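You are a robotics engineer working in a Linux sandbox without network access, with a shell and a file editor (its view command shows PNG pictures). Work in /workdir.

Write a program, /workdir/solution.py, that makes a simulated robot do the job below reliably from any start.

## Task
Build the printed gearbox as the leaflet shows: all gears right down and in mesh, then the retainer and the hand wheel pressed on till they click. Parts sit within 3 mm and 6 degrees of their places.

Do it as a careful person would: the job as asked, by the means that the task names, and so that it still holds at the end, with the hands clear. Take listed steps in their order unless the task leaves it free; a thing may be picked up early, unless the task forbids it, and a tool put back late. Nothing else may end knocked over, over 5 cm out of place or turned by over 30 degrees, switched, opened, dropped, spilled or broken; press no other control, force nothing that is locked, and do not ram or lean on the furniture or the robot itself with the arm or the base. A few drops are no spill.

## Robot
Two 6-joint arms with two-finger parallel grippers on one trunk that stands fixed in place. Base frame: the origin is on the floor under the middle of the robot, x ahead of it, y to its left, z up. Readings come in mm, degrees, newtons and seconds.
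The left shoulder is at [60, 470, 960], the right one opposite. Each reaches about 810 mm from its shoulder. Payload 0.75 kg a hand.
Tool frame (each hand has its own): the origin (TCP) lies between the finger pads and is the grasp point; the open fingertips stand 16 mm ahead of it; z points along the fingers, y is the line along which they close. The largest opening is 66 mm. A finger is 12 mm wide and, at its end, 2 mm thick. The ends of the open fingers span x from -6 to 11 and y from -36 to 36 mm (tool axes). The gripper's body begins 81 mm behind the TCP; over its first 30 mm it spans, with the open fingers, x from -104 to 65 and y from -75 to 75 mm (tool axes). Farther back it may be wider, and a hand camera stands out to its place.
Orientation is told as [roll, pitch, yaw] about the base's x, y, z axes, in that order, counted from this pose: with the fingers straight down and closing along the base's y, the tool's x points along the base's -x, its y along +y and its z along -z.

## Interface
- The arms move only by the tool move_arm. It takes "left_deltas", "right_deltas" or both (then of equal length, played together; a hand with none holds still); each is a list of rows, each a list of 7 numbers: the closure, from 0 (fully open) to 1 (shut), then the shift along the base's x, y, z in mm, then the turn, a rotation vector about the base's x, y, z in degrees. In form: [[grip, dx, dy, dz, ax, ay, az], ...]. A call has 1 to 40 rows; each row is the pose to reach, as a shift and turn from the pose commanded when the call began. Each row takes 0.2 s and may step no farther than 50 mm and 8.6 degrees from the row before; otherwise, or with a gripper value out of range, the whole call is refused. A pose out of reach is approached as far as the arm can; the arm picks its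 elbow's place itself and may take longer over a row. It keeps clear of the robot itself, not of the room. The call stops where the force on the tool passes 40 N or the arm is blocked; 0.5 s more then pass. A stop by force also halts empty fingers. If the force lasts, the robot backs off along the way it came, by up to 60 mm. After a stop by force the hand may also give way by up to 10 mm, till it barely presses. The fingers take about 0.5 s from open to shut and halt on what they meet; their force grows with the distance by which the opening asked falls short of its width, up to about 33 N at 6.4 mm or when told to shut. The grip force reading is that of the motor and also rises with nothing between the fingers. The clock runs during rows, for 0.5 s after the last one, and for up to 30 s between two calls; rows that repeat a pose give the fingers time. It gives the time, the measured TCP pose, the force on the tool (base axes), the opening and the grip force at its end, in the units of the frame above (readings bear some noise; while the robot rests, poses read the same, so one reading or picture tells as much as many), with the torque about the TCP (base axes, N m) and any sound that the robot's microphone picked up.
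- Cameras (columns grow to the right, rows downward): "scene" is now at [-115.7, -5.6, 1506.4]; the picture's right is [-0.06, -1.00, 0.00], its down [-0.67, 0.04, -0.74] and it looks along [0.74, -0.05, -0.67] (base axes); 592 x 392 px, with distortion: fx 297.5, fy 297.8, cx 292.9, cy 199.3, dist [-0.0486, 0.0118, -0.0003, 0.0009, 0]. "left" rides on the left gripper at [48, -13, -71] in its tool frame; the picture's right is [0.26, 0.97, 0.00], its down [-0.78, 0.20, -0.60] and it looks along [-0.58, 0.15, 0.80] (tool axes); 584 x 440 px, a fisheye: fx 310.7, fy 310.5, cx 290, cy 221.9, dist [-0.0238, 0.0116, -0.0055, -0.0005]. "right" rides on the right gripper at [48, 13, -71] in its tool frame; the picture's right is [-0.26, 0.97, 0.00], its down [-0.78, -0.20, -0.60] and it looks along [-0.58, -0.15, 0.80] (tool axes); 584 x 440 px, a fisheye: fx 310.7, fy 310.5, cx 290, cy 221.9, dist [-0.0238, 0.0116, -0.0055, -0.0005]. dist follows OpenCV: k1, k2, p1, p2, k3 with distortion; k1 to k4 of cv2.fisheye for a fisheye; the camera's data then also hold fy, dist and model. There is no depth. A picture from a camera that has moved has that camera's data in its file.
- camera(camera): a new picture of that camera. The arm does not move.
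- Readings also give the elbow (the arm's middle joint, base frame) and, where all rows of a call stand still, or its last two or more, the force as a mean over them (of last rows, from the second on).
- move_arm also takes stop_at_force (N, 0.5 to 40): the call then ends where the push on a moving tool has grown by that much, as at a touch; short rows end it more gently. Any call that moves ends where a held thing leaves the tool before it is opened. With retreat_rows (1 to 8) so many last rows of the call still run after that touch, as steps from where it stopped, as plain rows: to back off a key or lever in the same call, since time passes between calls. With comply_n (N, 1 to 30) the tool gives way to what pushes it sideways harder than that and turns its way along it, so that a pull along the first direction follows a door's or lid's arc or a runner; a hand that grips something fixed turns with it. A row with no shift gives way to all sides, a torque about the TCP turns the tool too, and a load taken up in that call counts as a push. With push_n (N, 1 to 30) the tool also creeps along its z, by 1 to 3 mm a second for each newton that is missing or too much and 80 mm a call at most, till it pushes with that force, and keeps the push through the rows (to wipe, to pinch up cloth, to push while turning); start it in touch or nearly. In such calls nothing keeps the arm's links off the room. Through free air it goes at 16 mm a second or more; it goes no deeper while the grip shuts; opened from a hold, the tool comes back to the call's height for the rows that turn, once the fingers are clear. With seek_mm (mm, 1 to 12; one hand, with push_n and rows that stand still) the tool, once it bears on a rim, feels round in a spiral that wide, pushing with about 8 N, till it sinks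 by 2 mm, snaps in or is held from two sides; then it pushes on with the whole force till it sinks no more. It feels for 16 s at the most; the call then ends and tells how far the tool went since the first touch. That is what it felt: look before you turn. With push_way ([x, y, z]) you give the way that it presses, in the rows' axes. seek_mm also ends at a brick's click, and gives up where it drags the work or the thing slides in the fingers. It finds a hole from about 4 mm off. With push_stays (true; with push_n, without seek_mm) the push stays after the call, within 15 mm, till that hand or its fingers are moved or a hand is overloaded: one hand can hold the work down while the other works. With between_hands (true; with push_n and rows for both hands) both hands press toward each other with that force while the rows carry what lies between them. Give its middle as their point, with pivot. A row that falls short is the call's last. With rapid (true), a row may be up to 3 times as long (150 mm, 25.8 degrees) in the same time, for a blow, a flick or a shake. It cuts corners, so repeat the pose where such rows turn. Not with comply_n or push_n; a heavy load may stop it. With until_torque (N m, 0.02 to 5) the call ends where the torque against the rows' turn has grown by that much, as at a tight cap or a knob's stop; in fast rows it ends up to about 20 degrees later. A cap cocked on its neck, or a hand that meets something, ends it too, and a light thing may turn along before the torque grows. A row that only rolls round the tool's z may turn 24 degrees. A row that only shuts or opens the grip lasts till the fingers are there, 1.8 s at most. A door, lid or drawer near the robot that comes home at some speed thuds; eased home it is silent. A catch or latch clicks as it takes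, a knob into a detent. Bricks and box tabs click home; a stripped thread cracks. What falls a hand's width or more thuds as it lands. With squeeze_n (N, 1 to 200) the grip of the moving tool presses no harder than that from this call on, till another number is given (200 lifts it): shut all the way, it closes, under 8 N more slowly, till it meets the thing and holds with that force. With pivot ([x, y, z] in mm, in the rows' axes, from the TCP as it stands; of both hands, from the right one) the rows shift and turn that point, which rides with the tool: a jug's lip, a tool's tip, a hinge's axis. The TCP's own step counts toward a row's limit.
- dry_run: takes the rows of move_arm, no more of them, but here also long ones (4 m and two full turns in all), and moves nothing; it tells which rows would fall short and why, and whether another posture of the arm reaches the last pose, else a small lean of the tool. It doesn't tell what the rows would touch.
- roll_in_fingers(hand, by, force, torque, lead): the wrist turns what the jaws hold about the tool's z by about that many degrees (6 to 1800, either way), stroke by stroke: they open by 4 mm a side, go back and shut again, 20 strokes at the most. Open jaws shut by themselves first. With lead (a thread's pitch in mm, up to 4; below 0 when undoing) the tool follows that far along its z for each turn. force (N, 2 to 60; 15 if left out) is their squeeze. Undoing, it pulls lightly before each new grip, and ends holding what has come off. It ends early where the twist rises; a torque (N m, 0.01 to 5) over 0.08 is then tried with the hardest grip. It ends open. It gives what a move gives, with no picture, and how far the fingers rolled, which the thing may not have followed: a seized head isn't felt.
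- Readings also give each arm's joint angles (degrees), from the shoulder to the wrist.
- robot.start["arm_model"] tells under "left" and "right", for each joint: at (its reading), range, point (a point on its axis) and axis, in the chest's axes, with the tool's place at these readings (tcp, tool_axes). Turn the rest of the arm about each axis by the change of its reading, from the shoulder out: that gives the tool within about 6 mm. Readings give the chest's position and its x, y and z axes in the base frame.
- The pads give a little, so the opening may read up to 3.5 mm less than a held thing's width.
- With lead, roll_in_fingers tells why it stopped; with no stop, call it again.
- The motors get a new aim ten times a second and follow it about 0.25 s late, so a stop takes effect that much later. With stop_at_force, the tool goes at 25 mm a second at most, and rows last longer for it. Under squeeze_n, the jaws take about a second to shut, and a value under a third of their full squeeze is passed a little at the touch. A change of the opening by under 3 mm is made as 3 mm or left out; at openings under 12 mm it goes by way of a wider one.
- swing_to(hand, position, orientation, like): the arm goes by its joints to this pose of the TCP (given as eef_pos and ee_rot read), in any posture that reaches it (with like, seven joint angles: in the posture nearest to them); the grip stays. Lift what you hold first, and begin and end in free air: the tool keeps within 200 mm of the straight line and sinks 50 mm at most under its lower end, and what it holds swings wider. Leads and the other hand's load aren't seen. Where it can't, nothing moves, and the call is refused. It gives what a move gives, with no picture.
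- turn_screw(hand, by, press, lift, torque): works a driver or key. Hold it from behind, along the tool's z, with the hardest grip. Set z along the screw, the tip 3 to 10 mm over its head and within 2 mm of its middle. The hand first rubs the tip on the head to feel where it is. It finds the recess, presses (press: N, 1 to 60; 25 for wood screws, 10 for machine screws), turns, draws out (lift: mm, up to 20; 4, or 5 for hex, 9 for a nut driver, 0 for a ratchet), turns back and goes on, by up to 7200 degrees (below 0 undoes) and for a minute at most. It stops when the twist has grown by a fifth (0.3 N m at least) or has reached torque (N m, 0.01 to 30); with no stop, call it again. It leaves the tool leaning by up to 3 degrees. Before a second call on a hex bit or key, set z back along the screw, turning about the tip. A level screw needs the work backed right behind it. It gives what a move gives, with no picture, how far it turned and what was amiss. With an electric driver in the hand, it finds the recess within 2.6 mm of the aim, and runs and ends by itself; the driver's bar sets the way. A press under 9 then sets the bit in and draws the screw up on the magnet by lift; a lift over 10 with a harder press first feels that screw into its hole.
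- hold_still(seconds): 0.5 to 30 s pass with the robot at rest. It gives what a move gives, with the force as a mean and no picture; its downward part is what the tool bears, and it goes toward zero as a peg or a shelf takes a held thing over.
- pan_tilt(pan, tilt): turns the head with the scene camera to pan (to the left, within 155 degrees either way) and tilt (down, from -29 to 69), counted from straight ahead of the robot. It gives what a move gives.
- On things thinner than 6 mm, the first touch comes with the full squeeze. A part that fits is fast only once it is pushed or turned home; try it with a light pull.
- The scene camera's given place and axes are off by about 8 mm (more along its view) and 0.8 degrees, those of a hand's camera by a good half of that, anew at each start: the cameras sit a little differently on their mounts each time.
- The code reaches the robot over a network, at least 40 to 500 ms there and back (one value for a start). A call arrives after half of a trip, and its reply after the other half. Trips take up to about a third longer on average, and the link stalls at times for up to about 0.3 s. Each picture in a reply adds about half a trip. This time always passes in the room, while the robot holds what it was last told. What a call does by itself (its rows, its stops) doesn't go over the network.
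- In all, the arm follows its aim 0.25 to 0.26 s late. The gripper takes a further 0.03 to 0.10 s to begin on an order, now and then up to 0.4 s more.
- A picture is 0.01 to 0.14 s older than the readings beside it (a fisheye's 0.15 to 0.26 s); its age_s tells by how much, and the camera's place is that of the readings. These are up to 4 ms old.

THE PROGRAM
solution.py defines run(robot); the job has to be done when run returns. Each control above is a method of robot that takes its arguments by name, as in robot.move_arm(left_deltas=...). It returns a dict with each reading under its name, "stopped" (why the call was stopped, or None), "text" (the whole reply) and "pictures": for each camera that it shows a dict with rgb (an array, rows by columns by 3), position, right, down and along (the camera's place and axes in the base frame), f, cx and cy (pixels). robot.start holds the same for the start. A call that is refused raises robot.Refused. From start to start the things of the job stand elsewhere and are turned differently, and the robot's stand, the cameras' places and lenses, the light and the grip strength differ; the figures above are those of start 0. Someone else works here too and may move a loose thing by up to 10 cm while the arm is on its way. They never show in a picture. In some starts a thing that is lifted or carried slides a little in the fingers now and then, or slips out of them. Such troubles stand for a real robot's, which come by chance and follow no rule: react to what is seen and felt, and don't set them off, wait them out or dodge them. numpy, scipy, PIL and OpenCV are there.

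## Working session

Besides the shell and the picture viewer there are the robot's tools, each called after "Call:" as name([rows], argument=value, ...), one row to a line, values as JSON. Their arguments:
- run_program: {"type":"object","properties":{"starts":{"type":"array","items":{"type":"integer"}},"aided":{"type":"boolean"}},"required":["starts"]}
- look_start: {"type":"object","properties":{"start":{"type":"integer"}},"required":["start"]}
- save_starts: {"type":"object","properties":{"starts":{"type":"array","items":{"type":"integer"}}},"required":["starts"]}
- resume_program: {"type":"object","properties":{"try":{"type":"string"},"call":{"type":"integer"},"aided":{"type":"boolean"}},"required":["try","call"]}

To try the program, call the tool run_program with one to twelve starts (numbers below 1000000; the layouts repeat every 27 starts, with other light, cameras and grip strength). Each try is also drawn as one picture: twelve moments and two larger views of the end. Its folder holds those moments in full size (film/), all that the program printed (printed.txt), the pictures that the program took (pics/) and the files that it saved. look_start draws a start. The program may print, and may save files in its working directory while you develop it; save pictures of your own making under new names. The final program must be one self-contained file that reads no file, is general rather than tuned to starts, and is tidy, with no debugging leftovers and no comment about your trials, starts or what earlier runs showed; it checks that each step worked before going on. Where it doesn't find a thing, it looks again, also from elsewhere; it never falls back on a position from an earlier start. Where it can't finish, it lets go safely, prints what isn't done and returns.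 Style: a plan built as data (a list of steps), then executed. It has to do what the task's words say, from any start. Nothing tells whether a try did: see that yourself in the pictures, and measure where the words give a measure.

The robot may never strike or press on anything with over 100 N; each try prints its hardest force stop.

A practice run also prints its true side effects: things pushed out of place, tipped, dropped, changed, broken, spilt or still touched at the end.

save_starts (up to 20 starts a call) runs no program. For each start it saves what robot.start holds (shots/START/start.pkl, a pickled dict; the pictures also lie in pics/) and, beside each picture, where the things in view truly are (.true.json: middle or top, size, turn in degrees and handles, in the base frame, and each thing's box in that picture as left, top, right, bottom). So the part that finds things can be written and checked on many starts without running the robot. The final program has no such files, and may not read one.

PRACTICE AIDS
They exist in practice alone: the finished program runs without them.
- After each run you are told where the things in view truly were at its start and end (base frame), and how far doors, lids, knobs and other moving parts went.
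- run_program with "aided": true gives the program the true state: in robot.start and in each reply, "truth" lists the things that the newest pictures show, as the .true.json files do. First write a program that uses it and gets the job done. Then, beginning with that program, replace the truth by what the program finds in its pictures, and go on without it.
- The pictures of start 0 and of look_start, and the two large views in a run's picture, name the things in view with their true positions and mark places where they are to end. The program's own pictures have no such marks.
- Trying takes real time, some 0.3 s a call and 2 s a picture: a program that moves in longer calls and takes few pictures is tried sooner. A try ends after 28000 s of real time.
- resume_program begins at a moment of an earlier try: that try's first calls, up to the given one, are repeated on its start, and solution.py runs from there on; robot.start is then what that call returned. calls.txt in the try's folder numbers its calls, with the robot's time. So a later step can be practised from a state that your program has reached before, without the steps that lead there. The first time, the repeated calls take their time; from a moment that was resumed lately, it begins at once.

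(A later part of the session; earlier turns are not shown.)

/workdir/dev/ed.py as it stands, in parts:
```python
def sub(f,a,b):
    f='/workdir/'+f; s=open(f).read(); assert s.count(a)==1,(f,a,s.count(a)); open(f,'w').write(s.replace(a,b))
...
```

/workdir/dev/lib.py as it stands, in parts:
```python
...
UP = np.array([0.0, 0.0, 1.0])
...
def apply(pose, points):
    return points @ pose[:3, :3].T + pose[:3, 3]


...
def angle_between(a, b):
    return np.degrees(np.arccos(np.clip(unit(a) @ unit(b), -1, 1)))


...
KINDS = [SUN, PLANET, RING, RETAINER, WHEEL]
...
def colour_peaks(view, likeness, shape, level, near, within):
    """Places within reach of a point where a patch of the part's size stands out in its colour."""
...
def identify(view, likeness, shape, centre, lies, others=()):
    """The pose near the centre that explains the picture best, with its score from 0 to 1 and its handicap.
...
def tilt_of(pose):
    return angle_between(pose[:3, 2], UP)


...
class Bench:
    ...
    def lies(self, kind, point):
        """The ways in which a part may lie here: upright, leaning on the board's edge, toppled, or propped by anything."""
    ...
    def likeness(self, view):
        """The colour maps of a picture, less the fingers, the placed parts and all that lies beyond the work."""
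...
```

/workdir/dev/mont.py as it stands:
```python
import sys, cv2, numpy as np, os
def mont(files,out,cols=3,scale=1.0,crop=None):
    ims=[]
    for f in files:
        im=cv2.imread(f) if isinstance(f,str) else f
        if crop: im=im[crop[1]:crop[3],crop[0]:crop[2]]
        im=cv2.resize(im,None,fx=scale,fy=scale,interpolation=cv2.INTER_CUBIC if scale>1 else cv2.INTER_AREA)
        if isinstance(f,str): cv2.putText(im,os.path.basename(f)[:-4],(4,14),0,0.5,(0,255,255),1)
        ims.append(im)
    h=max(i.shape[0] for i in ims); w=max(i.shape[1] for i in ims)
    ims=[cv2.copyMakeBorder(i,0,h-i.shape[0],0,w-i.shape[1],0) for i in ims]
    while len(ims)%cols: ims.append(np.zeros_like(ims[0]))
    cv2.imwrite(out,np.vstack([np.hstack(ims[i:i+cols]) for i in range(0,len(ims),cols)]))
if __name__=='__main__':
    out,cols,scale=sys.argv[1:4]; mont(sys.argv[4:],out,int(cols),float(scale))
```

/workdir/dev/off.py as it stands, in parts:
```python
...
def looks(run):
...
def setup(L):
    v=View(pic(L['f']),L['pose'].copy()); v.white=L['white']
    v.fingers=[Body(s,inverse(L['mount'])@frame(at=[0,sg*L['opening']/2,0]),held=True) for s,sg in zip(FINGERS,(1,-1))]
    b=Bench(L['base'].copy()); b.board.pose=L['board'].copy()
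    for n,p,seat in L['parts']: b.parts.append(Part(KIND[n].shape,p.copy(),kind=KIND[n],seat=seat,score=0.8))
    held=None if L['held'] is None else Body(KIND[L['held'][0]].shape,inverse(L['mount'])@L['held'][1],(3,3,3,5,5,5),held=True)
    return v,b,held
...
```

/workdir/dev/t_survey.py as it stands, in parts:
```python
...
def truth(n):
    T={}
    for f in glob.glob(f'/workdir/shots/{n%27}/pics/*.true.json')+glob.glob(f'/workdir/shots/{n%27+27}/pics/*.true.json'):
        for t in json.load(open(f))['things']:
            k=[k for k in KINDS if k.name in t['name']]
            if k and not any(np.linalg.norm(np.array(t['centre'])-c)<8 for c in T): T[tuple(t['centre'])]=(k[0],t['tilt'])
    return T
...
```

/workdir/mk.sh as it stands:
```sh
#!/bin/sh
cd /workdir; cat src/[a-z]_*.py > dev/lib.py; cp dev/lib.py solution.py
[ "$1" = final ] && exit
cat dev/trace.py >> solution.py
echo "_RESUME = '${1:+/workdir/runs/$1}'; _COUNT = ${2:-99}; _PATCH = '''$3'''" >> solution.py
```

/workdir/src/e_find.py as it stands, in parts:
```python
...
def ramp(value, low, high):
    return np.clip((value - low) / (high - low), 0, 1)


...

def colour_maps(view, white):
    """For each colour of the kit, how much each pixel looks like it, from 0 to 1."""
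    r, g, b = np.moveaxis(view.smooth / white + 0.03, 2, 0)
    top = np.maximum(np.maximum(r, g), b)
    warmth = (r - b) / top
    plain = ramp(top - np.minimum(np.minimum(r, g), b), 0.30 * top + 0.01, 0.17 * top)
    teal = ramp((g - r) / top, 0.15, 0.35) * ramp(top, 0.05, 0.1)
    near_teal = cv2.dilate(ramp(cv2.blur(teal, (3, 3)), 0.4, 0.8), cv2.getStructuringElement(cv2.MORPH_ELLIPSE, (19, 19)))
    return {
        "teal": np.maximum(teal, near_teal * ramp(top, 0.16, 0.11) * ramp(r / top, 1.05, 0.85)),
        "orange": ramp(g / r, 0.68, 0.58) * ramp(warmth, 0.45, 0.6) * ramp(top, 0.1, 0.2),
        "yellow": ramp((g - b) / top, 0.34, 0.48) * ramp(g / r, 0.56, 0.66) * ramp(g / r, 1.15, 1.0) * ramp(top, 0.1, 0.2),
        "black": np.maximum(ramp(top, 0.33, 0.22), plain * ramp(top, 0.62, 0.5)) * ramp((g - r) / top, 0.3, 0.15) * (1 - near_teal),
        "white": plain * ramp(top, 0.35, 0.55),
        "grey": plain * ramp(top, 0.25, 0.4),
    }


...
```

```bash
cd /workdir && sed -n 300,600p src/h_job.py; cat dev/trace.py; cat dev/t_survey.py
```

```text
        for shift in (np.zeros(3), *[4 * direction(a) for a in range(0, 360, 90)]):
            tried.append(Body(part.shape, shifted(part.pose, shift), (3, 3, 3, *[0.5 if tilt_of(part.pose) < 4 else 4] * 2, 4)))
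            fit(view, [tried[-1], *others], None, (8, 6, 4, 3, 2, 1.5, 1.2))
            if tried[-1].match > 0.48:
                break
        best = max(tried, key=lambda b: b.match)
        part.pose, part.match = best.pose, best.match
        return part.match > 0.24 and colour_share(view, likeness, part, others)[0] > 0.45

    def take(self, move):
        """Brings the fingers round the part by sight, shuts them and lifts it."""
        hand, part = move.hand, move.part
        hand.set_opening(move.opening)
        self.travel(hand, before(move.grasp))
        there = self.follow_part(hand, part)
        for look in range(5):
            miss = apply(inverse(hand.tool) @ move.grasp, TIP) - TIP
            if not there or np.linalg.norm(miss * [1, 0.5, 1]) < 1.1 + 0.4 * look:
                break
            hand.nudge(move.grasp, apply(hand.tool, TIP), 4 if look else 6)
            there = self.follow_part(hand, part)
        if not there or np.linalg.norm(miss * [1, 0.5, 1]) > 3:
            hand.move(before(hand.tool))
            self.bench.forget(part)
            raise Trouble(f"the {part.kind.name} is not between the fingers")
        hand.hold = shifted(inverse(hand.tool) @ part.pose, [0, -miss[1], 0])
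        hand.set_opening(max(part.kind.width - 8, 0), 6)
        hand.part, hand.clicked = part, False
        hand.move(shifted(hand.tool, UP * 22), 8)
        self.weigh_up(hand, hand.look(), True)

    def goal_for(self, move):
        """The held part's pose at its place: upright, in mesh, and with the tool headed as planned."""
        kind = move.part.kind
        yaw = bearing((move.goal @ inverse(move.hold))[:3, 1]) - bearing(inverse(move.hand.hold)[:3, 1])
        if not move.home:
            return frame(turn(z=yaw), move.goal[:3, 3])
        phase = self.bench.phase(kind)
        amiss = 0 if phase is None else wrap(phase - yaw, kind.shape.period)
        return frame(turn(z=yaw + amiss - np.clip(amiss, -kind.play, kind.play)), apply(self.bench.base.pose, move.seat))

    def over(self, move, height):
        """The tool's pose with the held part this high over its place."""
        return shifted(self.goal_for(move), UP * height) @ inverse(move.hand.hold)

    def miss(self, move):
        """Takes a picture, and gives how far the held part is from its place, and whether the work showed."""
        hand, view = move.hand, move.hand.look()
        anchored = self.anchor(view, self.weigh_up(hand, view))
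        if anchored:
            hand.drift = view.pose @ inverse(hand.tool @ hand.mount) @ hand.drift
        return difference(hand.tool @ hand.hold, self.goal_for(move)), anchored

    def bring(self, move):
        """Carries the held part over its place, planning anew where it slides in the fingers or the base has moved."""
        hand, kind = move.hand, move.part.kind
        for _ in range(5):
            spot = apply(self.bench.base.pose, move.seat) if move.home else move.goal[:3, 3]
            move = self.planner.put(hand, spot, move.seat, move.goal)
            if move is None:
                raise Trouble(f"the {kind.name} can't be put there as it is held")
            self.travel(hand, self.over(move, kind.entry - kind.seat + 14 if move.home else 22))
            if not move.home:
                self.weigh_up(hand, hand.look())
            elif not self.miss(move)[1]:
                self.view_of_work()
                continue
            slide = apply(inverse(hand.hold), TIP) - apply(inverse(move.hold), TIP)
            if np.linalg.norm(slide) < 3 and angle_between(hand.hold[:3, 2], move.hold[:3, 2]) < 5:
                return move
        raise Trouble(f"the {kind.name} doesn't get to its place")

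    def line_up(self, move, height):
        """Steers the held part by sight till it hangs this high straight over its place, or a little higher."""
        hand = move.hand
        miss = difference(hand.tool @ hand.hold, self.goal_for(move))
        for look in range(3):
            hand.nudge(self.over(move, np.clip(miss[2] - 2, height, height + 3)), (hand.tool @ hand.hold)[:3, 3])
            miss, _ = self.miss(move)
            if np.linalg.norm(miss[:2]) < 1.3 + 0.3 * look and np.linalg.norm(miss[3:]) < 2 and miss[2] > height - 3:
                break

    def thread(self, move):
        """Lowers the part onto what it has to fit, at first by sight alone and then by feel, and on to its place."""
        hand, kind = move.hand, move.part.kind
        level = kind.entry - kind.seat
        for feel in (0, 0, 0, 0, 3, 0, 4):
            self.line_up(move, level + 2.5)
            hand.lower(self.over(move, level - 6))
            height = self.miss(move)[0][2]
            if height > level - 2 and feel:
                hand.seek(5, feel)
                height = self.miss(move)[0][2]
            for _ in range(3):
                if level - 2 < height or height < move.drop + 2:
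                    break
                start = height
                hand.lower(self.over(move, move.drop), 5)
                height = self.miss(move)[0][2]
                if height > start - 1:
                    break
            if height < level - 4 and np.linalg.norm(difference(hand.tool @ hand.hold, self.goal_for(move))[:2]) < 9:
                return
        raise Trouble(f"the {kind.name} doesn't go on")

    @staticmethod
    def press(hand, point):
        """Presses straight down, harder and harder, till a little after the click."""
        lowest = hand.tool[2, 3] - 18
        for force in (7, 12, 17, 22, 26, 30, 33, 33):
            heard = hand.clicked or hand.tool[2, 3] < lowest
            if not hand.bear(np.clip(hand.force - UP * force, -8, 8) * [0.7, 0.7, 1], point) or (heard and force > 12):
                break
        hand.relax()

    def snap_on(self, move):
        """Presses the held part on, setting it anew where it doesn't click."""
        hand = move.hand
        for attempt in range(3):
            if attempt:
                self.line_up(move, 9)
                hand.lower(self.over(move, 0))
            self.press(hand, (hand.tool @ hand.hold)[:3, 3])
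            if hand.clicked:
                return

    def press_from_above(self, hand, part):
        """Presses a part on with the fingertips, beside the shaft or over it."""
        top = apply(part.pose, UP * part.shape.high[2])
        rot = hand.tool[:3, :3]
        pose = frame(rot, top - rot @ (TIP + [5 * np.sign(-rot[2, 0]), 0, 0]))
        hand.set_opening(21 if part.kind is RETAINER else 8)
        hand.move(shifted(pose, UP * 7))
        hand.set_opening(13 if part.kind is RETAINER else 8)
        hand.lower(shifted(pose, -UP * 3))
        self.press(hand, top)
        hand.set_opening(21)
        hand.move(shifted(hand.tool, UP * 30), 12, False)

    @staticmethod
    def let_go(hand):
        part, hand.part = hand.part, None
        part.pose, part.far = hand.tool @ hand.hold, np.inf
        hand.set_opening(part.kind.width + RELEASE)
        hand.move(shifted(hand.tool, UP * 30), 12, False)

    def inspect(self, part, seat, clicked):
        """Counts the part as placed if a picture shows it right down in its place."""
        bench, kind = self.bench, part.kind
        released, phase = part.pose, bench.phase(kind)
        home = frame(turn(z=yaw_of(released) + (0 if phase is None else wrap(phase - yaw_of(released), kind.shape.period))), apply(bench.base.pose, seat))
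        part.pose, part.seat = home, seat
        try:
            view = self.view_of_work()
        except Trouble:
            part.pose, part.seat = released, None
            view = self.view_of_work()
            part.pose = frame(home[:3, :3], apply(bench.base.pose, seat))
        home, part.seat = part.pose, None
        others, tried = [Body(b.shape, b.pose, used=False) for b in [bench.base, *bench.placed()]], []
        for height, spin in itertools.product((0, 5, 11, 20), (0, -1, 1) if kind.shape.period <= 30 else (0,)):
            tried.append(Body(kind.shape, spun(shifted(home, UP * height), spin * kind.shape.period / 3), (0.3, 0.3, 4, 1, 1, 4)))
            fit(view, [tried[-1], *others], None, (6, 4, 3, 2, 1.5, 1.2))
        best = max(tried, key=lambda b: b.match + 0.03 * (abs(b.pose[2, 3] - home[2, 3]) < 2))
        share = colour_share(view, colour_maps(view, view.white)[kind.colour], best, others)[0]
        there, down = best.match > 0.28 and share > 0.55, abs(best.pose[2, 3] - home[2, 3]) < 2.5 and tilt_of(best.pose) < 3
        self.verdict = best, share, home
        if there and (clicked if kind.clicks else down):
            part.pose, part.seat = frame(turn(z=yaw_of(best.pose)), home[:3, 3]), seat
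        elif there:
            part.pose, part.far = best.pose, 0
        else:
            bench.forget(part)
        bench.survey(view, [other for other in KINDS if other is not kind or not there or part.seat is not None])

    def set_down(self, move):
        """Stands the held part on a free spot, to be taken anew."""
        move = self.bring(move)
        move.hand.move(self.over(move, 6), 8)
        move.hand.lower(self.over(move, -1.5))
        self.let_go(move.hand)
        move.part.pose = self.goal_for(move)

    def deliver(self, move):
        hand, part = move.hand, move.part
        if not move.home:
            return self.set_down(move)
        move = self.bring(move)
        self.thread(move)
        if part.kind.clicks:
            self.snap_on(move)
        self.let_go(hand)
        if part.kind.clicks and not hand.clicked:
            self.press_from_above(hand, part)
        self.inspect(part, move.seat, hand.clicked)

    def recover(self):
        """After a mishap: sets down what is still held, notes what is lost and takes the hand clear."""
        for hand in self.hands:
            if hand.holds:
                with contextlib.suppress(Trouble, self.robot.Refused):
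                    move = self.planner.put_aside(hand)
                    if move:
                        self.set_down(move)
            if hand.part:
                part, low = hand.part, hand.tool
                if hand.holds:
                    low[2, 3] = self.bench.floor(low[:3, 3])
                    with contextlib.suppress(Trouble):
                        hand.lower(low, 4)
                self.let_go(hand)
                self.bench.forget(part)
                self.carry(hand, shifted(hand.tool, UP * 40))

    def install(self, kind, count):
        """Goes on till so many parts of this kind are in their places."""
        for tries_left in range(7, -1, -1):
            grasp = None
            try:
                if len(self.bench.placed(kind)) >= count:
                    return
                move = self.approach(kind)
                grasp = move.grasp
                self.take(move)
                self.deliver(move)
            except (Trouble, self.robot.Refused):
                self.planner.failed += [] if grasp is None else [grasp]
                with contextlib.suppress(Trouble, self.robot.Refused):
                    self.recover()
                if not tries_left:
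                    raise
        if len(self.bench.placed(kind)) < count:
            raise Trouble(f"the {kind.name} doesn't stay in its place")

    def find_all(self):
        for tries_left in (2, 1, 0):
            try:
                self.get_bearings()
                return self.take_stock(KINDS)
            except Trouble:
                if not tries_left:
                    raise

    def park(self):
        for hand in self.hands:
            self.carry(hand, PARK[hand.side])


# ---------------------------------------------------------------- the plan

PLAN = [
    ("find the base and the parts", Job.find_all, ()),
    ("sun gear onto the centre pin", Job.install, (SUN, 1)),
    ("first planet gear onto a tall pin", Job.install, (PLANET, 1)),
    ("second planet gear onto a tall pin", Job.install, (PLANET, 2)),
    ("third planet gear onto a tall pin", Job.install, (PLANET, 3)),
    ("ring gear round the planets", Job.install, (RING, 1)),
    ("retainer pressed on till it clicks", Job.install, (RETAINER, 1)),
    ("hand wheel pressed on till it clicks", Job.install, (WHEEL, 1)),
    ("hands clear", Job.park, ()),
]


def run(robot):
    job = Job(robot)
    for number, (_, action, arguments) in enumerate(PLAN):
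        try:
            action(job, *arguments)
        except (Trouble, robot.Refused) as trouble:
            if job.bench:
                with contextlib.suppress(Trouble, robot.Refused):
                    job.recover()
                    job.park()
            print(f"Stopped: {trouble}. Not done: {'; '.join(step[0] for step in PLAN[number:-1])}.")
            return
    print("The gearbox is built.")


# ======== development tracing
import pickle, time, traceback, os
np.set_printoptions(suppress=True, linewidth=220, precision=1)
_LOG = open('trace.txt', 'w'); _N = [0]; _JOB = [None]; _T0 = time.time(); _PICS = [0]; _CALLS = [0]; _STATES = []; _SIM = [0]; _TRUTH = [None]; _STEP = [0]
def _log(*a):
    print(f'[{_CALLS[0]} {time.time()-_T0-_SIM[0]:.0f}+{_SIM[0]:.0f}s]', *a, file=_LOG, flush=True)
def _draw(view, bodies, name):
    im = cv2.resize((((view.rgb[..., ::-1] / 255) ** 0.75) * 255).astype(np.uint8), None, fx=2, fy=2, interpolation=cv2.INTER_CUBIC)
    for b in bodies:
        i = edges_in_sight(view, b, bodies, 3000)
        for u, v in view.project(apply(b.local(view), b.shape.point[i])): im[int(2*v+1), int(2*u+1)] = (255, 0, 255) if b.held else (0, 0, 255)
    cv2.imwrite(f'ov_{_CALLS[0]:03d}_{name}.jpg', im[:640, 200:1000], [cv2.IMWRITE_JPEG_QUALITY, 92])
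def _wrap(cls, name, after=None, before_=None):
    f = getattr(cls, name)
    def g(*a, **k):
        if before_: before_(*a, **k)
        try: r = f(*a, **k)
        except Trouble as e:
            _log('TROUBLE in', name, e); raise
        if after: after(r, *a, **k)
        return r
    setattr(cls, name, g)
def _pp(p): return f'{p.kind.name[:6]} {p.pose[:3,3]} tilt {tilt_of(p.pose):.0f} yaw {yaw_of(p.pose):.0f} s{p.score:.2f} d{p.far:.0f}'
_VIEW = [None]; _LASTQ = [None]
def _look(r, h): _VIEW[0] = r; _STATES.append((_CALLS[0], h.side, r.pose.copy(), h.mount.copy(), h.opening, h.white, None if h.part is None else (h.part.kind.name, h.hold.copy()), _JOB[0].bench.base.pose.copy(), _JOB[0].bench.board.pose.copy(), [(p.kind.name, p.pose.copy(), p.seat) for p in _JOB[0].bench.parts]))
_wrap(Hand, 'look', _look)
_wrap(Scout, '__init__', lambda r, j, rb: _JOB.__setitem__(0, j))
def _bear(r, j):
    _log('base', j.bench.base.pose[:3, 3], round(yaw_of(j.bench.base.pose), 2), 'board', j.bench.board.pose[:3, 3], *[f'{h.side} {h.offsets} {h.mount[:3, 3]}' for h in j.hands])
    for p in j.bench.parts: _log('  ', _pp(p))
_wrap(Scout, 'get_bearings', _bear)
def _hl(t): return f'hd {bearing(t[:3,1])-90:.0f} ln {angle_between(t[:3,2],-UP):.0f}'
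def _mv(m): return f'{"home" if m.home else "spot"} {m.goal[:2,3].round()} {_hl(m.goal@inverse(m.hold))} drop {m.drop} q {m.hand.solve(m.goal@inverse(m.hold))[[1,2,4]].round()}'
_wrap(Planner, 'choose', lambda m, *a: _log('plan', m and f'{m.hand.side} {_pp(m.part)} cost {m.cost:.1f} pick {_hl(m.grasp)} open {m.opening:.0f} -> {_mv(m)}'))
_wrap(Planner, 'put', lambda m, p, h, spot, seat, like=None: like is not None and _log('put', m and f'cost {m.cost:.1f} {_mv(m)}'))
def _weigh(r, j, h, view, th=False):
    ch = untwist(inverse(_LASTQ[0]) @ h.hold)
    if th or np.abs(ch).max() > 3: _log('held' if th else 'SLID', h.part.kind.name, f'm{r.match:.2f}', 'open', h.opening, 'change', ch, 'tip', apply(inverse(h.hold), TIP)); _draw(view, [r], 'held')
_wrap(Job, 'weigh_up', _weigh, lambda j, h, v, t=False: _LASTQ.__setitem__(0, h.hold.copy()))
def _miss(r, j, m):
    h = m.hand; b = j.bench; t = _tr(h.part)
    _log('  miss', r[0], '' if r[1] else 'UNANCHORED', f'm{h.part.score:.2f} a{b.match:.2f}/{b.share:.2f}', 'F', h.force, t)
    _DATA.append((h.part.kind.name, r, h.tool @ h.mount, h.tool @ h.hold, b.base.pose.copy(), m.seat, _TRUTH[0], _CALLS[0]))
    _draw(_VIEW[0], [b.base, *b.placed(), Body(h.part.shape, inverse(h.mount) @ h.hold, held=True)], 'miss')
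_DATA = []
_wrap(Job, 'miss', _miss)
for _n in ('take', 'approach', 'bring', 'thread', 'recover', 'set_down'): _wrap(Job, _n)
for _n in ('carry', 'view_of', 'view_of_work'): _wrap(Scout, _n)
_wrap(Job, 'recover', None, lambda j: _log('RECOVER', [(h.side, h.opening, h.part and h.part.kind.name) for h in j.hands]))
_wrap(Job, 'press_from_above', None, lambda j, h, p: _log('ABOVE'))
_wrap(Motors, 'bear', lambda r, h, f, p: _log('  bear ->', h.force, round(h.tool[2, 3], 1)))
_wrap(Scout, 'examine', lambda r, j, p, h=None, *a: _log('looked' if h else 'examined', '' if h else _pp(p), '->', r and _pp(r)))
_wrap(Job, 'follow_part', lambda r, j, h, p: _log('  follow', r, f'm{p.match:.2f}', p.pose[:3, 3], round(tilt_of(p.pose))))
_wrap(Scout, 'view_of', None, lambda j, p, far, h, *a, **k: h == 90 and _log('SEARCH', p))
def _tr(part):
    if not _TRUTH[0]: return ''
    base = [t for t in _TRUTH[0] if t['name'] == 'gearbox base']
    own = [t for t in _TRUTH[0] if part.kind.name in t['name']]
    if not base or not own: return ''
    h = [h for h in _JOB[0].hands if h.part is part]
    mid = apply(h[0].tool @ h[0].hold, part.shape.middle) if h else part.middle
    t = min(own, key=lambda t: np.linalg.norm(np.array(t['centre']) - mid))
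    return f"TRUE {np.array(t['centre'])-[*base[0]['centre'][:2],750]} t{t['tilt']} y{t['yaw']:.0f} base {np.array([*base[0]['centre'][:2],base[0]['yaw']])}"
_wrap(Motors, 'seek', lambda r, h, *a: _log('  seek'))
_FZ = []
_wrap(Hand, 'move', lambda r, h, *a: _FZ.append(round(h.force[2], 1)))
_wrap(Hand, 'lower', lambda r, h, *a: _log('  lower', r, np.array(_FZ)), lambda *a: _FZ.clear())
def _insp(r, j, p, seat, clicked):
    b = j.bench; best, share, home = j.verdict; _draw(_VIEW[0], [b.base, *[q for q in b.placed() if q is not p], best], 'insp')
    _log('inspect', 'PLACED' if p.seat is not None else 'NOT PLACED', p.kind.name, f'a{b.match:.2f}/{b.share:.2f} m{best.match:.2f}/{share:.2f}', difference(best.pose, home)[:5], _tr(p))
_wrap(Job, 'inspect', _insp)
_SHARED = {k.name: k for k in [BASE, *KINDS]} | {k.name + '_s': k.shape for k in [BASE, *KINDS]} | {'board': BOARD}
def _snap(tag, *state):
    ids = {id(v): k for k, v in _SHARED.items()}
    with open(f'snap_{_CALLS[0]:03d}_{tag}.pkl', 'wb') as f:
        p = pickle.Pickler(f); p.persistent_id = lambda o: ids.get(id(o))
        p.dump((_STEP[0], _flat(state)))
_CLS = {c.__name__: c for c in (Job, Hand, Bench, Body, Part, Planner, Move)}
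def _flat(state):
    objs = []
    def enc(o):
        if type(o).__name__ in _CLS:
            if not any(o is x for x, _ in objs):
                d = {}; objs.append((o, d))
                d.update({k: enc(v) for k, v in o.__dict__.items() if k not in ('reply', 'verdict')})
            return ('@', next(i for i, (x, _) in enumerate(objs) if x is o))
        if isinstance(o, list): return [enc(v) for v in o]
        return o
    top = enc(list(state))
    return top, [(type(o).__name__, d) for o, d in objs]
def _unflat(top, objs):
    made = [object.__new__(_CLS[n]) for n, _ in objs]
    def dec(o):
        if isinstance(o, tuple) and len(o) == 2 and isinstance(o[0], str) and o[0] == '@': return made[o[1]]
        if isinstance(o, list): return [dec(v) for v in o]
        return o
    for m, (_, d) in zip(made, objs): m.__dict__.update({k: dec(v) for k, v in d.items()})
    return dec(top)
_wrap(Job, 'deliver', None, lambda j, m: _snap('deliver', j, m))
def _step(n, name):
    def f(job, *a):
        _STEP[0] = n; _log('==', PLAN[n][0]); _snap('step', job)
        return getattr(job, name)(*a)
    return f
_NAMES = {'find': 'find_all', 'hands': 'park', 'check': 'check'}
PLAN[:] = [(t, _step(n, _NAMES.get(t.split()[0], 'install')), a) for n, (t, f, a) in enumerate(PLAN)]
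class _Robot:
    def __init__(s, r): s.r = r; s.start = r.start; s.Refused = r.Refused
    def __getattr__(s, n):
        def f(**k):
            _CALLS[0] += 1; t = time.time()
            try: o = getattr(s.r, n)(**k)
            except s.r.Refused as e: _log('REFUSED', n, str(e)[:200]); raise
            _SIM[0] += time.time() - t
            if n == 'camera': _TRUTH[0] = o.get('truth')
            extra = [l for l in o['text'].split('\n') if not l.startswith(('t:', 'left_', 'right_', 'chest', 'head', 'left joints', 'right joints', 'stops so far'))]
            if n != 'camera' and extra: _log('SAID', [e.replace('the commanded pose is now the measured one', 'CM')[:150] for e in extra])
            return o
        return f
_run = run
def run(robot):
    global _T0; _T0 = time.time()
    robot = _SHARED['robot'] = _Robot(robot)
    try:
        if _RESUME:
            u = pickle.Unpickler(open(_RESUME, 'rb')); u.persistent_load = _SHARED.__getitem__
            step, flat = u.load(); job, *rest = _unflat(*flat); _JOB[0] = job; _STEP[0] = step
            _CALLS[0] = int(os.path.basename(_RESUME).split('_')[1])
            if _PATCH: exec(_PATCH)
            if rest:
                try: job.deliver(*rest)
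                except Trouble: job.recover()
            for _, action, arguments in PLAN[step:step + _COUNT]: action(job, *arguments)
        else: _run(robot)
    except Trouble as e: print('TROUBLE', e)
    except Exception: traceback.print_exc(file=_LOG); print(traceback.format_exc()[-150:])
    pickle.dump(_STATES, open('states.pkl', 'wb')); pickle.dump(_DATA, open('data.pkl', 'wb')); _log('end')
import sys; sys.path.insert(0,'/workdir/dev')
from off import *
import time
from multiprocessing import Pool
def truth(n):
    T={}
    for f in glob.glob(f'/workdir/shots/{n%27}/pics/*.true.json')+glob.glob(f'/workdir/shots/{n%27+27}/pics/*.true.json'):
        for t in json.load(open(f))['things']:
            k=[k for k in KINDS if k.name in t['name']]
            if k and not any(np.linalg.norm(np.array(t['centre'])-c)<8 for c in T): T[tuple(t['centre'])]=(k[0],t['tilt'])
    return T
def cases(run):
    T=truth(int(run.split('start')[1])); out=[]; seen={}
    for call,L in looks(run).items():
        if L['held'] or call<23 or not L['parts']: continue
        for c,(k,tilt) in T.items():
            far=np.linalg.norm(L['pose'][:3,3]-c)
            there=any(n==k.name and s is None and np.linalg.norm(p[:2,3]-c[:2])<40 for n,p,s in L['parts'])
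            if not there or not 112<far<MAXFAR or L['opening']<60 and far<120: continue
            v,b,_=setup(L); px=v.pixel(np.array(c))
            if not v.shows(px,k.shape.radius*310/far*0.8) or v.hidden(apply(inverse(v.pose),np.array([c])+block([-12,12],[-12,12],[0])),v.fingers).any(): continue
            seen[c]=seen.get(c,0)+1
            if seen[c]<=(9 if tilt>5 else 3 if k is WHEEL else 1): out.append((run,call,L,k.name,c,tilt,far))
    return out
def one(case):
    run,call,L,name,c,tilt,far=case; k=KIND[name]; v,b,_=setup(L)
    b.parts=[p for p in b.parts if p.kind is not k or p.seat is not None]
    t=time.time(); b.survey(v,[k]); t=time.time()-t
    near=[p for p in b.loose(k) if np.linalg.norm(p.middle-c)<32]
    p=max(near,key=lambda p:p.score) if near else None
    return run,call,name,tilt,far,p and (tilt_of(p.pose),p.score,p.middle-c),t
MAXFAR=270
if __name__=='__main__':
    runs=[os.path.basename(d) for r in sys.argv[2:] for d in sorted(glob.glob(f'/workdir/runs/{r}*'))]
    C=[c for r in runs for c in cases(r) if sys.argv[1]=='all' or c[3].startswith(sys.argv[1])]
    with Pool(2) as P: R=P.map(one,C,1)
    S={}
    for run,call,name,tilt,far,p,t in R:
        ok=bool(p) and abs(p[0]-tilt)<6; S.setdefault((name,tilt>5),[]).append((ok,p[1] if p else 0,t))
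        if not ok: print(run[9:],call,name[:6],'true',tilt,'far %.0f'%far,p and f'tilt {p[0]:.0f} s{p[1]:.2f} {p[2].round()}')
    for k,v in S.items(): v=np.array(v,float); print(k,len(v),'ok %.2f'%v[:,0].mean(),'score',np.percentile(v[v[:,0]>0,1],[0,20,50]),'t %.1f'%v[:,2].mean())
```

```bash
cd /workdir && cat dev/t_crop.py dev/ed.py dev/off.py; python3 dev/t_survey.py hand 025 024
```

```text
import sys; sys.path.insert(0,'/workdir/dev')
from t_survey import *
ims=[]
for a in sys.argv[1:]:
    run,call,kind=a.split(':'); L=looks(run)[int(call)]; v,b,h=setup(L); k=[k for k in KINDS if k.name.startswith(kind)][0]
    T=truth(int(run.split('start')[1])); c=min([c for c in T if T[c][0] is k],key=lambda c:np.linalg.norm(L['pose'][:3,3]-c))
    u,w=np.clip(v.pixel(np.array(c)).astype(int),65,v.size-65); crop=(u-65,w-65,u+65,w+65)
    b.parts=[p for p in b.parts if p.kind is not k or p.seat is not None]
    m=b.likeness(v)[k]; pk=colour_peaks(v,m,k.shape,b.board.pose[2,3],b.board.pose[:3,3],420)
    b.survey(v,[k]); print(a,'peaks',pk[:4,:2].round().tolist(),'true',c,[(round(tilt_of(p.pose)),round(p.score,2)) for p in b.loose(k)])
    mm=cv2.cvtColor(cv2.resize((m*255).astype(np.uint8),None,fx=2,fy=2),cv2.COLOR_GRAY2BGR)[2*crop[1]:2*crop[3],2*crop[0]:2*crop[2]]
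    ims.append(np.vstack([draw(v,b.loose(k),2,crop,0.6),mm]))
cv2.imwrite('/workdir/v/m.png',np.hstack(ims))
def sub(f,a,b):
    f='/workdir/'+f; s=open(f).read(); assert s.count(a)==1,(f,a,s.count(a)); open(f,'w').write(s.replace(a,b))
def between(f,a,b,new):
    f='/workdir/'+f; s=open(f).read(); i=s.index(a); j=s.index(b,i) if b else len(s); open(f,'w').write(s[:i]+new+s[j:])
"""offline helpers: rebuild the views of a run"""
import sys, os, json, pickle, glob
os.environ['OMP_NUM_THREADS']='1'
sys.path.insert(0,'/workdir/dev')
from lib import *
import lib
from mont import mont
np.set_printoptions(suppress=True, linewidth=220, precision=2)
KIND={k.name:k for k in KINDS}
def pic(png):
    j=json.load(open(png[:-4]+'.json')); j['rgb']=cv2.imread(png)[...,::-1].copy()
    for a,b in(('fx','f'),):
        if b not in j: j[b]=j[a]
    return j
def looks(run):
    run='/workdir/runs/'+run
    st=pickle.load(open(run+'/states.pkl','rb'))
    files=[f for f in sorted(glob.glob(run+'/pics/*.png')) if not f.endswith('scene.png') and not os.path.basename(f).startswith('000')]
    files=files[-len(st):]
    out={}
    for f,(call,side,pose,mount,opening,white,held,base,board,parts) in zip(files,st):
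        assert side in f
        out[call]=dict(f=f,side=side,pose=pose,mount=mount,opening=opening,white=white,held=held,base=base,board=board,parts=parts)
    return out
def setup(L):
    v=View(pic(L['f']),L['pose'].copy()); v.white=L['white']
    v.fingers=[Body(s,inverse(L['mount'])@frame(at=[0,sg*L['opening']/2,0]),held=True) for s,sg in zip(FINGERS,(1,-1))]
    b=Bench(L['base'].copy()); b.board.pose=L['board'].copy()
    for n,p,seat in L['parts']: b.parts.append(Part(KIND[n].shape,p.copy(),kind=KIND[n],seat=seat,score=0.8))
    held=None if L['held'] is None else Body(KIND[L['held'][0]].shape,inverse(L['mount'])@L['held'][1],(3,3,3,5,5,5),held=True)
    return v,b,held
def draw(view,bodies,z=2,crop=None,gamma=0.7):
    im=cv2.resize((((view.rgb[...,::-1]/255)**gamma)*255).astype(np.uint8),None,fx=z,fy=z,interpolation=cv2.INTER_CUBIC)
    for b in bodies:
        if not b.used: continue
        i=edges_in_sight(view,b,bodies,3000)
        for u,w in view.project(apply(b.local(view),b.shape.point[i])):
            cv2.circle(im,(int(z*(u+.5)),int(z*(w+.5))),1 if z>3 else 0,(255,0,255) if b.held else (0,0,255),-1)
    if crop: im=im[crop[1]*z:crop[3]*z,crop[0]*z:crop[2]*z]
    return im
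class _Fake:
    Refused=RuntimeError
def snap(path):
    """job (and rest) of a snapshot"""
    shared={k.name:k for k in [BASE,*KINDS]}|{k.name+'_s':k.shape for k in [BASE,*KINDS]}|{'board':BOARD,'robot':_Fake()}
    u=pickle.Unpickler(open('/workdir/runs/'+path,'rb')); u.persistent_load=shared.__getitem__
    step,(top,objs)=u.load()
    made=[object.__new__(getattr(lib,n)) for n,_ in objs]
    def dec(o):
        if isinstance(o,tuple) and len(o)==2 and isinstance(o[0],str) and o[0]=='@': return made[o[1]]
        return [dec(v) for v in o] if isinstance(o,list) else o
    for m,(_,d) in zip(made,objs): m.__dict__.update({k:dec(v) for k,v in d.items()})
    return dec(top)
13 25 hand w true 31 far 164 None
13 239 hand w true 31 far 166 None
13 245 hand w true 31 far 158 None
13 251 hand w true 31 far 166 None
13 257 hand w true 31 far 174 None
13 263 hand w true 31 far 169 None
17 27 hand w true 29 far 163 None
18 27 hand w true 0 far 265 None
18 29 hand w true 0 far 265 None
9 237 hand w true 25 far 132 tilt 0 s0.55 [-3. -0.  0.]
('hand wheel', False) 31 ok 0.94 score [0.61 0.81 0.85] t 0.7
('hand wheel', True) 22 ok 0.64 score [0.5  0.69 0.75] t 0.8
```

```bash
cd /workdir && cat > /tmp/e.py <<'EOF'
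import sys; sys.path.insert(0,'/workdir/dev')
from ed import *
sub('src/e_find.py','''def colour_maps(view, white):''','''def filled(likeness):
    """A map with its small holes closed, as a shining face leaves them."""
    solid = cv2.morphologyEx((likeness > 0.4).astype(np.uint8), cv2.MORPH_CLOSE, cv2.getStructuringElement(cv2.MORPH_ELLIPSE, (5, 5)))
    _, labels, stats, _ = cv2.connectedComponentsWithStats(1 - solid, connectivity=4)
    holes = (stats[:, cv2.CC_STAT_AREA] < 3000) & (np.arange(len(stats)) > 0)
    return np.maximum(likeness, cv2.dilate(holes[labels].astype(np.float32), np.ones((3, 3))))


def colour_maps(view, white):''')
sub('src/e_find.py','''"black": np.maximum(ramp(top, 0.33, 0.22), plain * ramp(top, 0.62, 0.5)) * ramp((g - r) / top, 0.3, 0.15) * (1 - near_teal),''',
'''"black": filled(np.maximum(ramp(top, 0.33, 0.22), plain * ramp(top, 0.62, 0.5)) * ramp((g - r) / top, 0.3, 0.15) * (1 - near_teal)),''')
EOF
python3 /tmp/e.py; ./mk.sh; python3 dev/t_survey.py hand 025 024; python3 dev/t_crop.py 025_start13:25:hand 025_start13:245:hand 025_start17:27:hand 025_start9:237:hand 025_start18:27:hand 025_start22:153:planet
```

```text
18 27 hand w true 0 far 265 None
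18 29 hand w true 0 far 265 None
9 237 hand w true 25 far 132 tilt 0 s0.55 [-3. -0.  0.]
('hand wheel', False) 31 ok 0.94 score [0.62 0.83 0.86] t 0.7
('hand wheel', True) 22 ok 0.95 score [0.68 0.72 0.86] t 0.7
025_start13:25:hand peaks [[423.0, 178.0], [396.0, 358.0], [261.0, 88.0], [261.0, 58.0]] true (418.0, 173.0, 757.0) [(30, 0.95)]
025_start13:245:hand peaks [[420.0, 178.0], [399.0, 355.0], [270.0, 91.0], [210.0, 130.0]] true (418.0, 173.0, 757.0) [(29, 0.93)]
025_start17:27:hand peaks [[419.0, 133.0], [263.0, 49.0], [392.0, 295.0], [257.0, 19.0]] true (417.0, 132.0, 756.0) [(29, 0.9)]
025_start9:237:hand peaks [[430.0, 97.0], [403.0, 91.0], [397.0, 142.0], [502.0, -32.0]] true (414.0, 95.0, 756.0) [(0, 0.55)]
025_start18:27:hand peaks [[450.0, 85.0], [372.0, 226.0], [420.0, 304.0], [474.0, 340.0]] true (461.0, 88.0, 759.0) [(1, 0.83)]
025_start22:153:planet peaks [[415.0, -243.0], [424.0, -411.0], [577.0, -471.0], [547.0, -396.0]] true (414.0, -242.0, 758.0) [(135, 0.75)]
```

View /workdir/v/m.png

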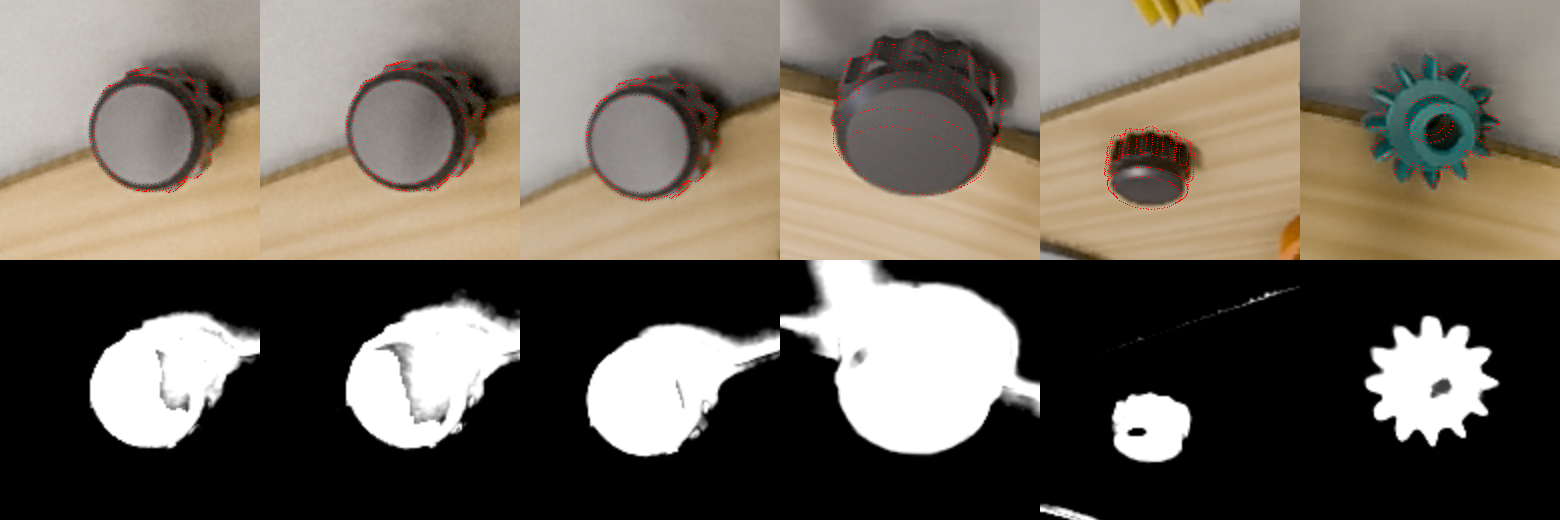

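```bash
cd /workdir && cat > dev/t_cand.py <<'EOF'
import sys; sys.path.insert(0,'/workdir/dev')
from t_survey import *
import lib
mo=lib.match_outline; ft=lib.fit
def m2(view,lk,shape,c,rots,search):
    r=mo(view,lk,shape,c,rots,search)
    if search>5: print(' outlines',len(rots),[(round(s,2),round(angle_between(R[:,2],UP))) for s,R,_ in r[:4]])
    else: print('    covered %.2f'%r[0][0])
    return r
def f2(view,bodies,*a):
    t0=tilt_of(bodies[0].pose); ft(view,bodies,*a); b=bodies[0]; print('   fit %.0f -> %.0f m%.2f'%(t0,tilt_of(b.pose),b.match),apply(b.pose,b.shape.middle),end='')
lib.match_outline=m2; lib.fit=f2
for a in sys.argv[1:]:
    run,call,kind=a.split(':'); L=looks(run)[int(call)]; v,b,h=setup(L); k=[k for k in KINDS if k.name.startswith(kind)][0]
    T=truth(int(run.split('start')[1])); c=min([c for c in T if T[c][0] is k],key=lambda c:np.linalg.norm(L['pose'][:3,3]-c))
    b.parts=[p for p in b.parts if p.kind is not k or p.seat is not None]
    m=b.likeness(v)[k]; pk=colour_peaks(v,m,k.shape,b.board.pose[2,3],b.board.pose[:3,3],420)
    s=min(pk,key=lambda p:np.linalg.norm(p-c)); print(a,c,T[c][1],s,b.board.pose[:3,3])
    r=lib.identify(v,m,k.shape,s,b.lies(k,s)); print(r[1:])
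EOF
python3 dev/t_cand.py 025_start9:237:hand 025_start22:153:planet
```

```text
025_start9:237:hand (414.0, 95.0, 756.0) 25 [402.54  90.81 753.1 ] [544.94 -57.79 748.39]
 outlines 1 [(0.59, 0)]
   fit 0 -> 1 m0.26 [409.18  94.75 756.65]    covered 0.65
   fit 0 -> 0 m0.31 [411.42  94.84 756.14]    covered 0.61
   fit 0 -> 0 m0.31 [411.05  94.88 756.16]    covered 0.63
 outlines 1 [(0.73, 0)]
   fit 0 -> 0 m0.25 [402.46  93.81 759.94]    covered 0.70
   fit 0 -> 0 m0.24 [403.64  94.73 758.76]    covered 0.71
   fit 0 -> 0 m0.22 [402.92  94.43 758.92]    covered 0.72
 outlines 3 [(0.72, 15), (0.72, 24), (0.71, 33)]
   fit 15 -> 23 m0.40 [409.55  94.66 755.69]    covered 0.68
   fit 15 -> 24 m0.56 [410.52  94.76 755.21]    covered 0.67
   fit 15 -> 24 m0.56 [410.5   94.79 755.21]    covered 0.67
   fit 33 -> 32 m0.36 [404.23  93.9  757.9 ]    covered 0.71
   fit 33 -> 35 m0.47 [408.74  94.36 755.78]    covered 0.68
   fit 33 -> 34 m0.48 [408.98  94.47 755.66]    covered 0.68
 outlines 22 [(0.74, 90), (0.73, 90), (0.72, 90), (0.72, 90)]
   fit 90 -> 92 m0.26 [408.34  94.53 755.91]    covered 0.72
   fit 90 -> 94 m0.32 [410.97  94.9  754.85]    covered 0.68
   fit 90 -> 91 m0.25 [407.04  94.68 756.39]    covered 0.73
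   fit 90 -> 89 m0.24 [399.31  92.94 759.69]    covered 0.72
   fit 90 -> 88 m0.23 [399.5   93.21 760.05]    covered 0.73
   fit 90 -> 84 m0.25 [398.9   93.07 760.19]    covered 0.71
   fit 90 -> 85 m0.23 [401.91  95.8  757.17]    covered 0.72
   fit 90 -> 86 m0.22 [401.89  95.69 757.3 ]    covered 0.73
   fit 90 -> 84 m0.23 [401.56  96.12 757.31]    covered 0.72
 outlines 70 [(0.73, 28), (0.73, 90), (0.72, 90), (0.72, 90)]
   fit 28 -> 30 m0.32 [406.51  94.5  757.19]    covered 0.72
   fit 28 -> 28 m0.30 [405.25  94.38 757.8 ]    covered 0.72
   fit 28 -> 31 m0.40 [408.86  94.41 755.8 ]    covered 0.69
   fit 90 -> 91 m0.26 [408.18  94.49 755.95]    covered 0.72
   fit 90 -> 94 m0.32 [410.9   94.87 754.9 ]    covered 0.68
   fit 90 -> 89 m0.25 [406.62  94.57 756.59]    covered 0.73
   fit 90 -> 94 m0.25 [407.35  94.23 756.5 ]    covered 0.71
   fit 90 -> 94 m0.32 [410.95  94.68 754.9 ]    covered 0.69
   fit 90 -> 90 m0.24 [405.14  94.71 757.63]    covered 0.73
(0.7582862134494849, 0.02)
025_start22:153:planet (414.0, -242.0, 758.0) 26 [ 414.7  -242.96  754.89] [545.5  -58.17 748.91]
 outlines 1 [(0.72, 0)]
   fit 0 -> 0 m0.31 [ 422.87 -234.25  745.31]    covered 0.70
   fit 0 -> 0 m0.27 [ 420.78 -235.31  747.77]    covered 0.75
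   fit 0 -> 0 m0.31 [ 423.79 -234.88  743.95]    covered 0.80
 outlines 1 [(0.7, 0)]
   fit 0 -> 0 m0.29 [ 417.06 -239.58  754.74]    covered 0.80
   fit 0 -> 0 m0.30 [ 412.78 -241.15  759.9 ]    covered 0.75
   fit 0 -> 0 m0.36 [ 415.6  -241.01  756.32]    covered 0.80
 outlines 3 [(0.73, 33), (0.72, 24), (0.71, 15)]
   fit 33 -> 26 m0.34 [ 408.89 -241.47  755.52]    covered 0.70
   fit 33 -> 34 m0.39 [ 410.58 -241.38  756.39]    covered 0.79
   fit 33 -> 29 m0.44 [ 412.88 -241.48  755.28]    covered 0.86
   fit 15 -> 20 m0.33 [ 417.71 -234.51  747.96]    covered 0.71
   fit 15 -> 17 m0.33 [ 417.54 -234.87  748.46]    covered 0.68
   fit 15 -> 21 m0.34 [ 419.81 -236.58  744.57]    covered 0.86
 outlines 39 [(0.78, 90), (0.76, 127), (0.75, 90), (0.75, 127)]
   fit 90 -> 88 m0.35 [ 411.93 -243.87  752.66]    covered 0.80
   fit 90 -> 97 m0.33 [ 411.93 -243.92  754.05]    covered 0.73
   fit 90 -> 95 m0.33 [ 412.88 -243.83  752.52]    covered 0.73
   fit 127 -> 136 m0.50 [ 417.63 -239.12  749.1 ]    covered 0.85
   fit 127 -> 135 m0.51 [ 417.66 -238.96  748.64]    covered 0.85
   fit 127 -> 129 m0.37 [ 418.53 -236.42  747.21]    covered 0.79
   fit 90 -> 88 m0.38 [ 413.81 -243.34  751.07]    covered 0.78
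   fit 90 -> 90 m0.37 [ 413.6  -243.59  751.56]    covered 0.77
   fit 90 -> 93 m0.29 [ 412.95 -243.28  752.17]    covered 0.73
 outlines 70 [(0.8, 42), (0.8, 42), (0.8, 65), (0.8, 42)]
   fit 42 -> 41 m0.30 [ 416.12 -243.36  754.22]    covered 0.78
   fit 42 -> 46 m0.32 [ 415.61 -243.95  754.89]    covered 0.76
   fit 42 -> 41 m0.29 [ 414.19 -245.22  757.25]    covered 0.72
   fit 42 -> 35 m0.37 [ 412.71 -239.04  756.3 ]    covered 0.79
   fit 42 -> 40 m0.35 [ 413.31 -239.4   754.81]    covered 0.78
   fit 42 -> 45 m0.28 [ 412.12 -240.5   756.71]    covered 0.72
   fit 65 -> 61 m0.37 [ 411.83 -245.7   756.22]    covered 0.80
   fit 65 -> 62 m0.32 [ 412.97 -243.42  755.03]    covered 0.80
   fit 65 -> 58 m0.26 [ 412.41 -244.31  756.82]    covered 0.74
(0.7457430111313037, 0.06)
```

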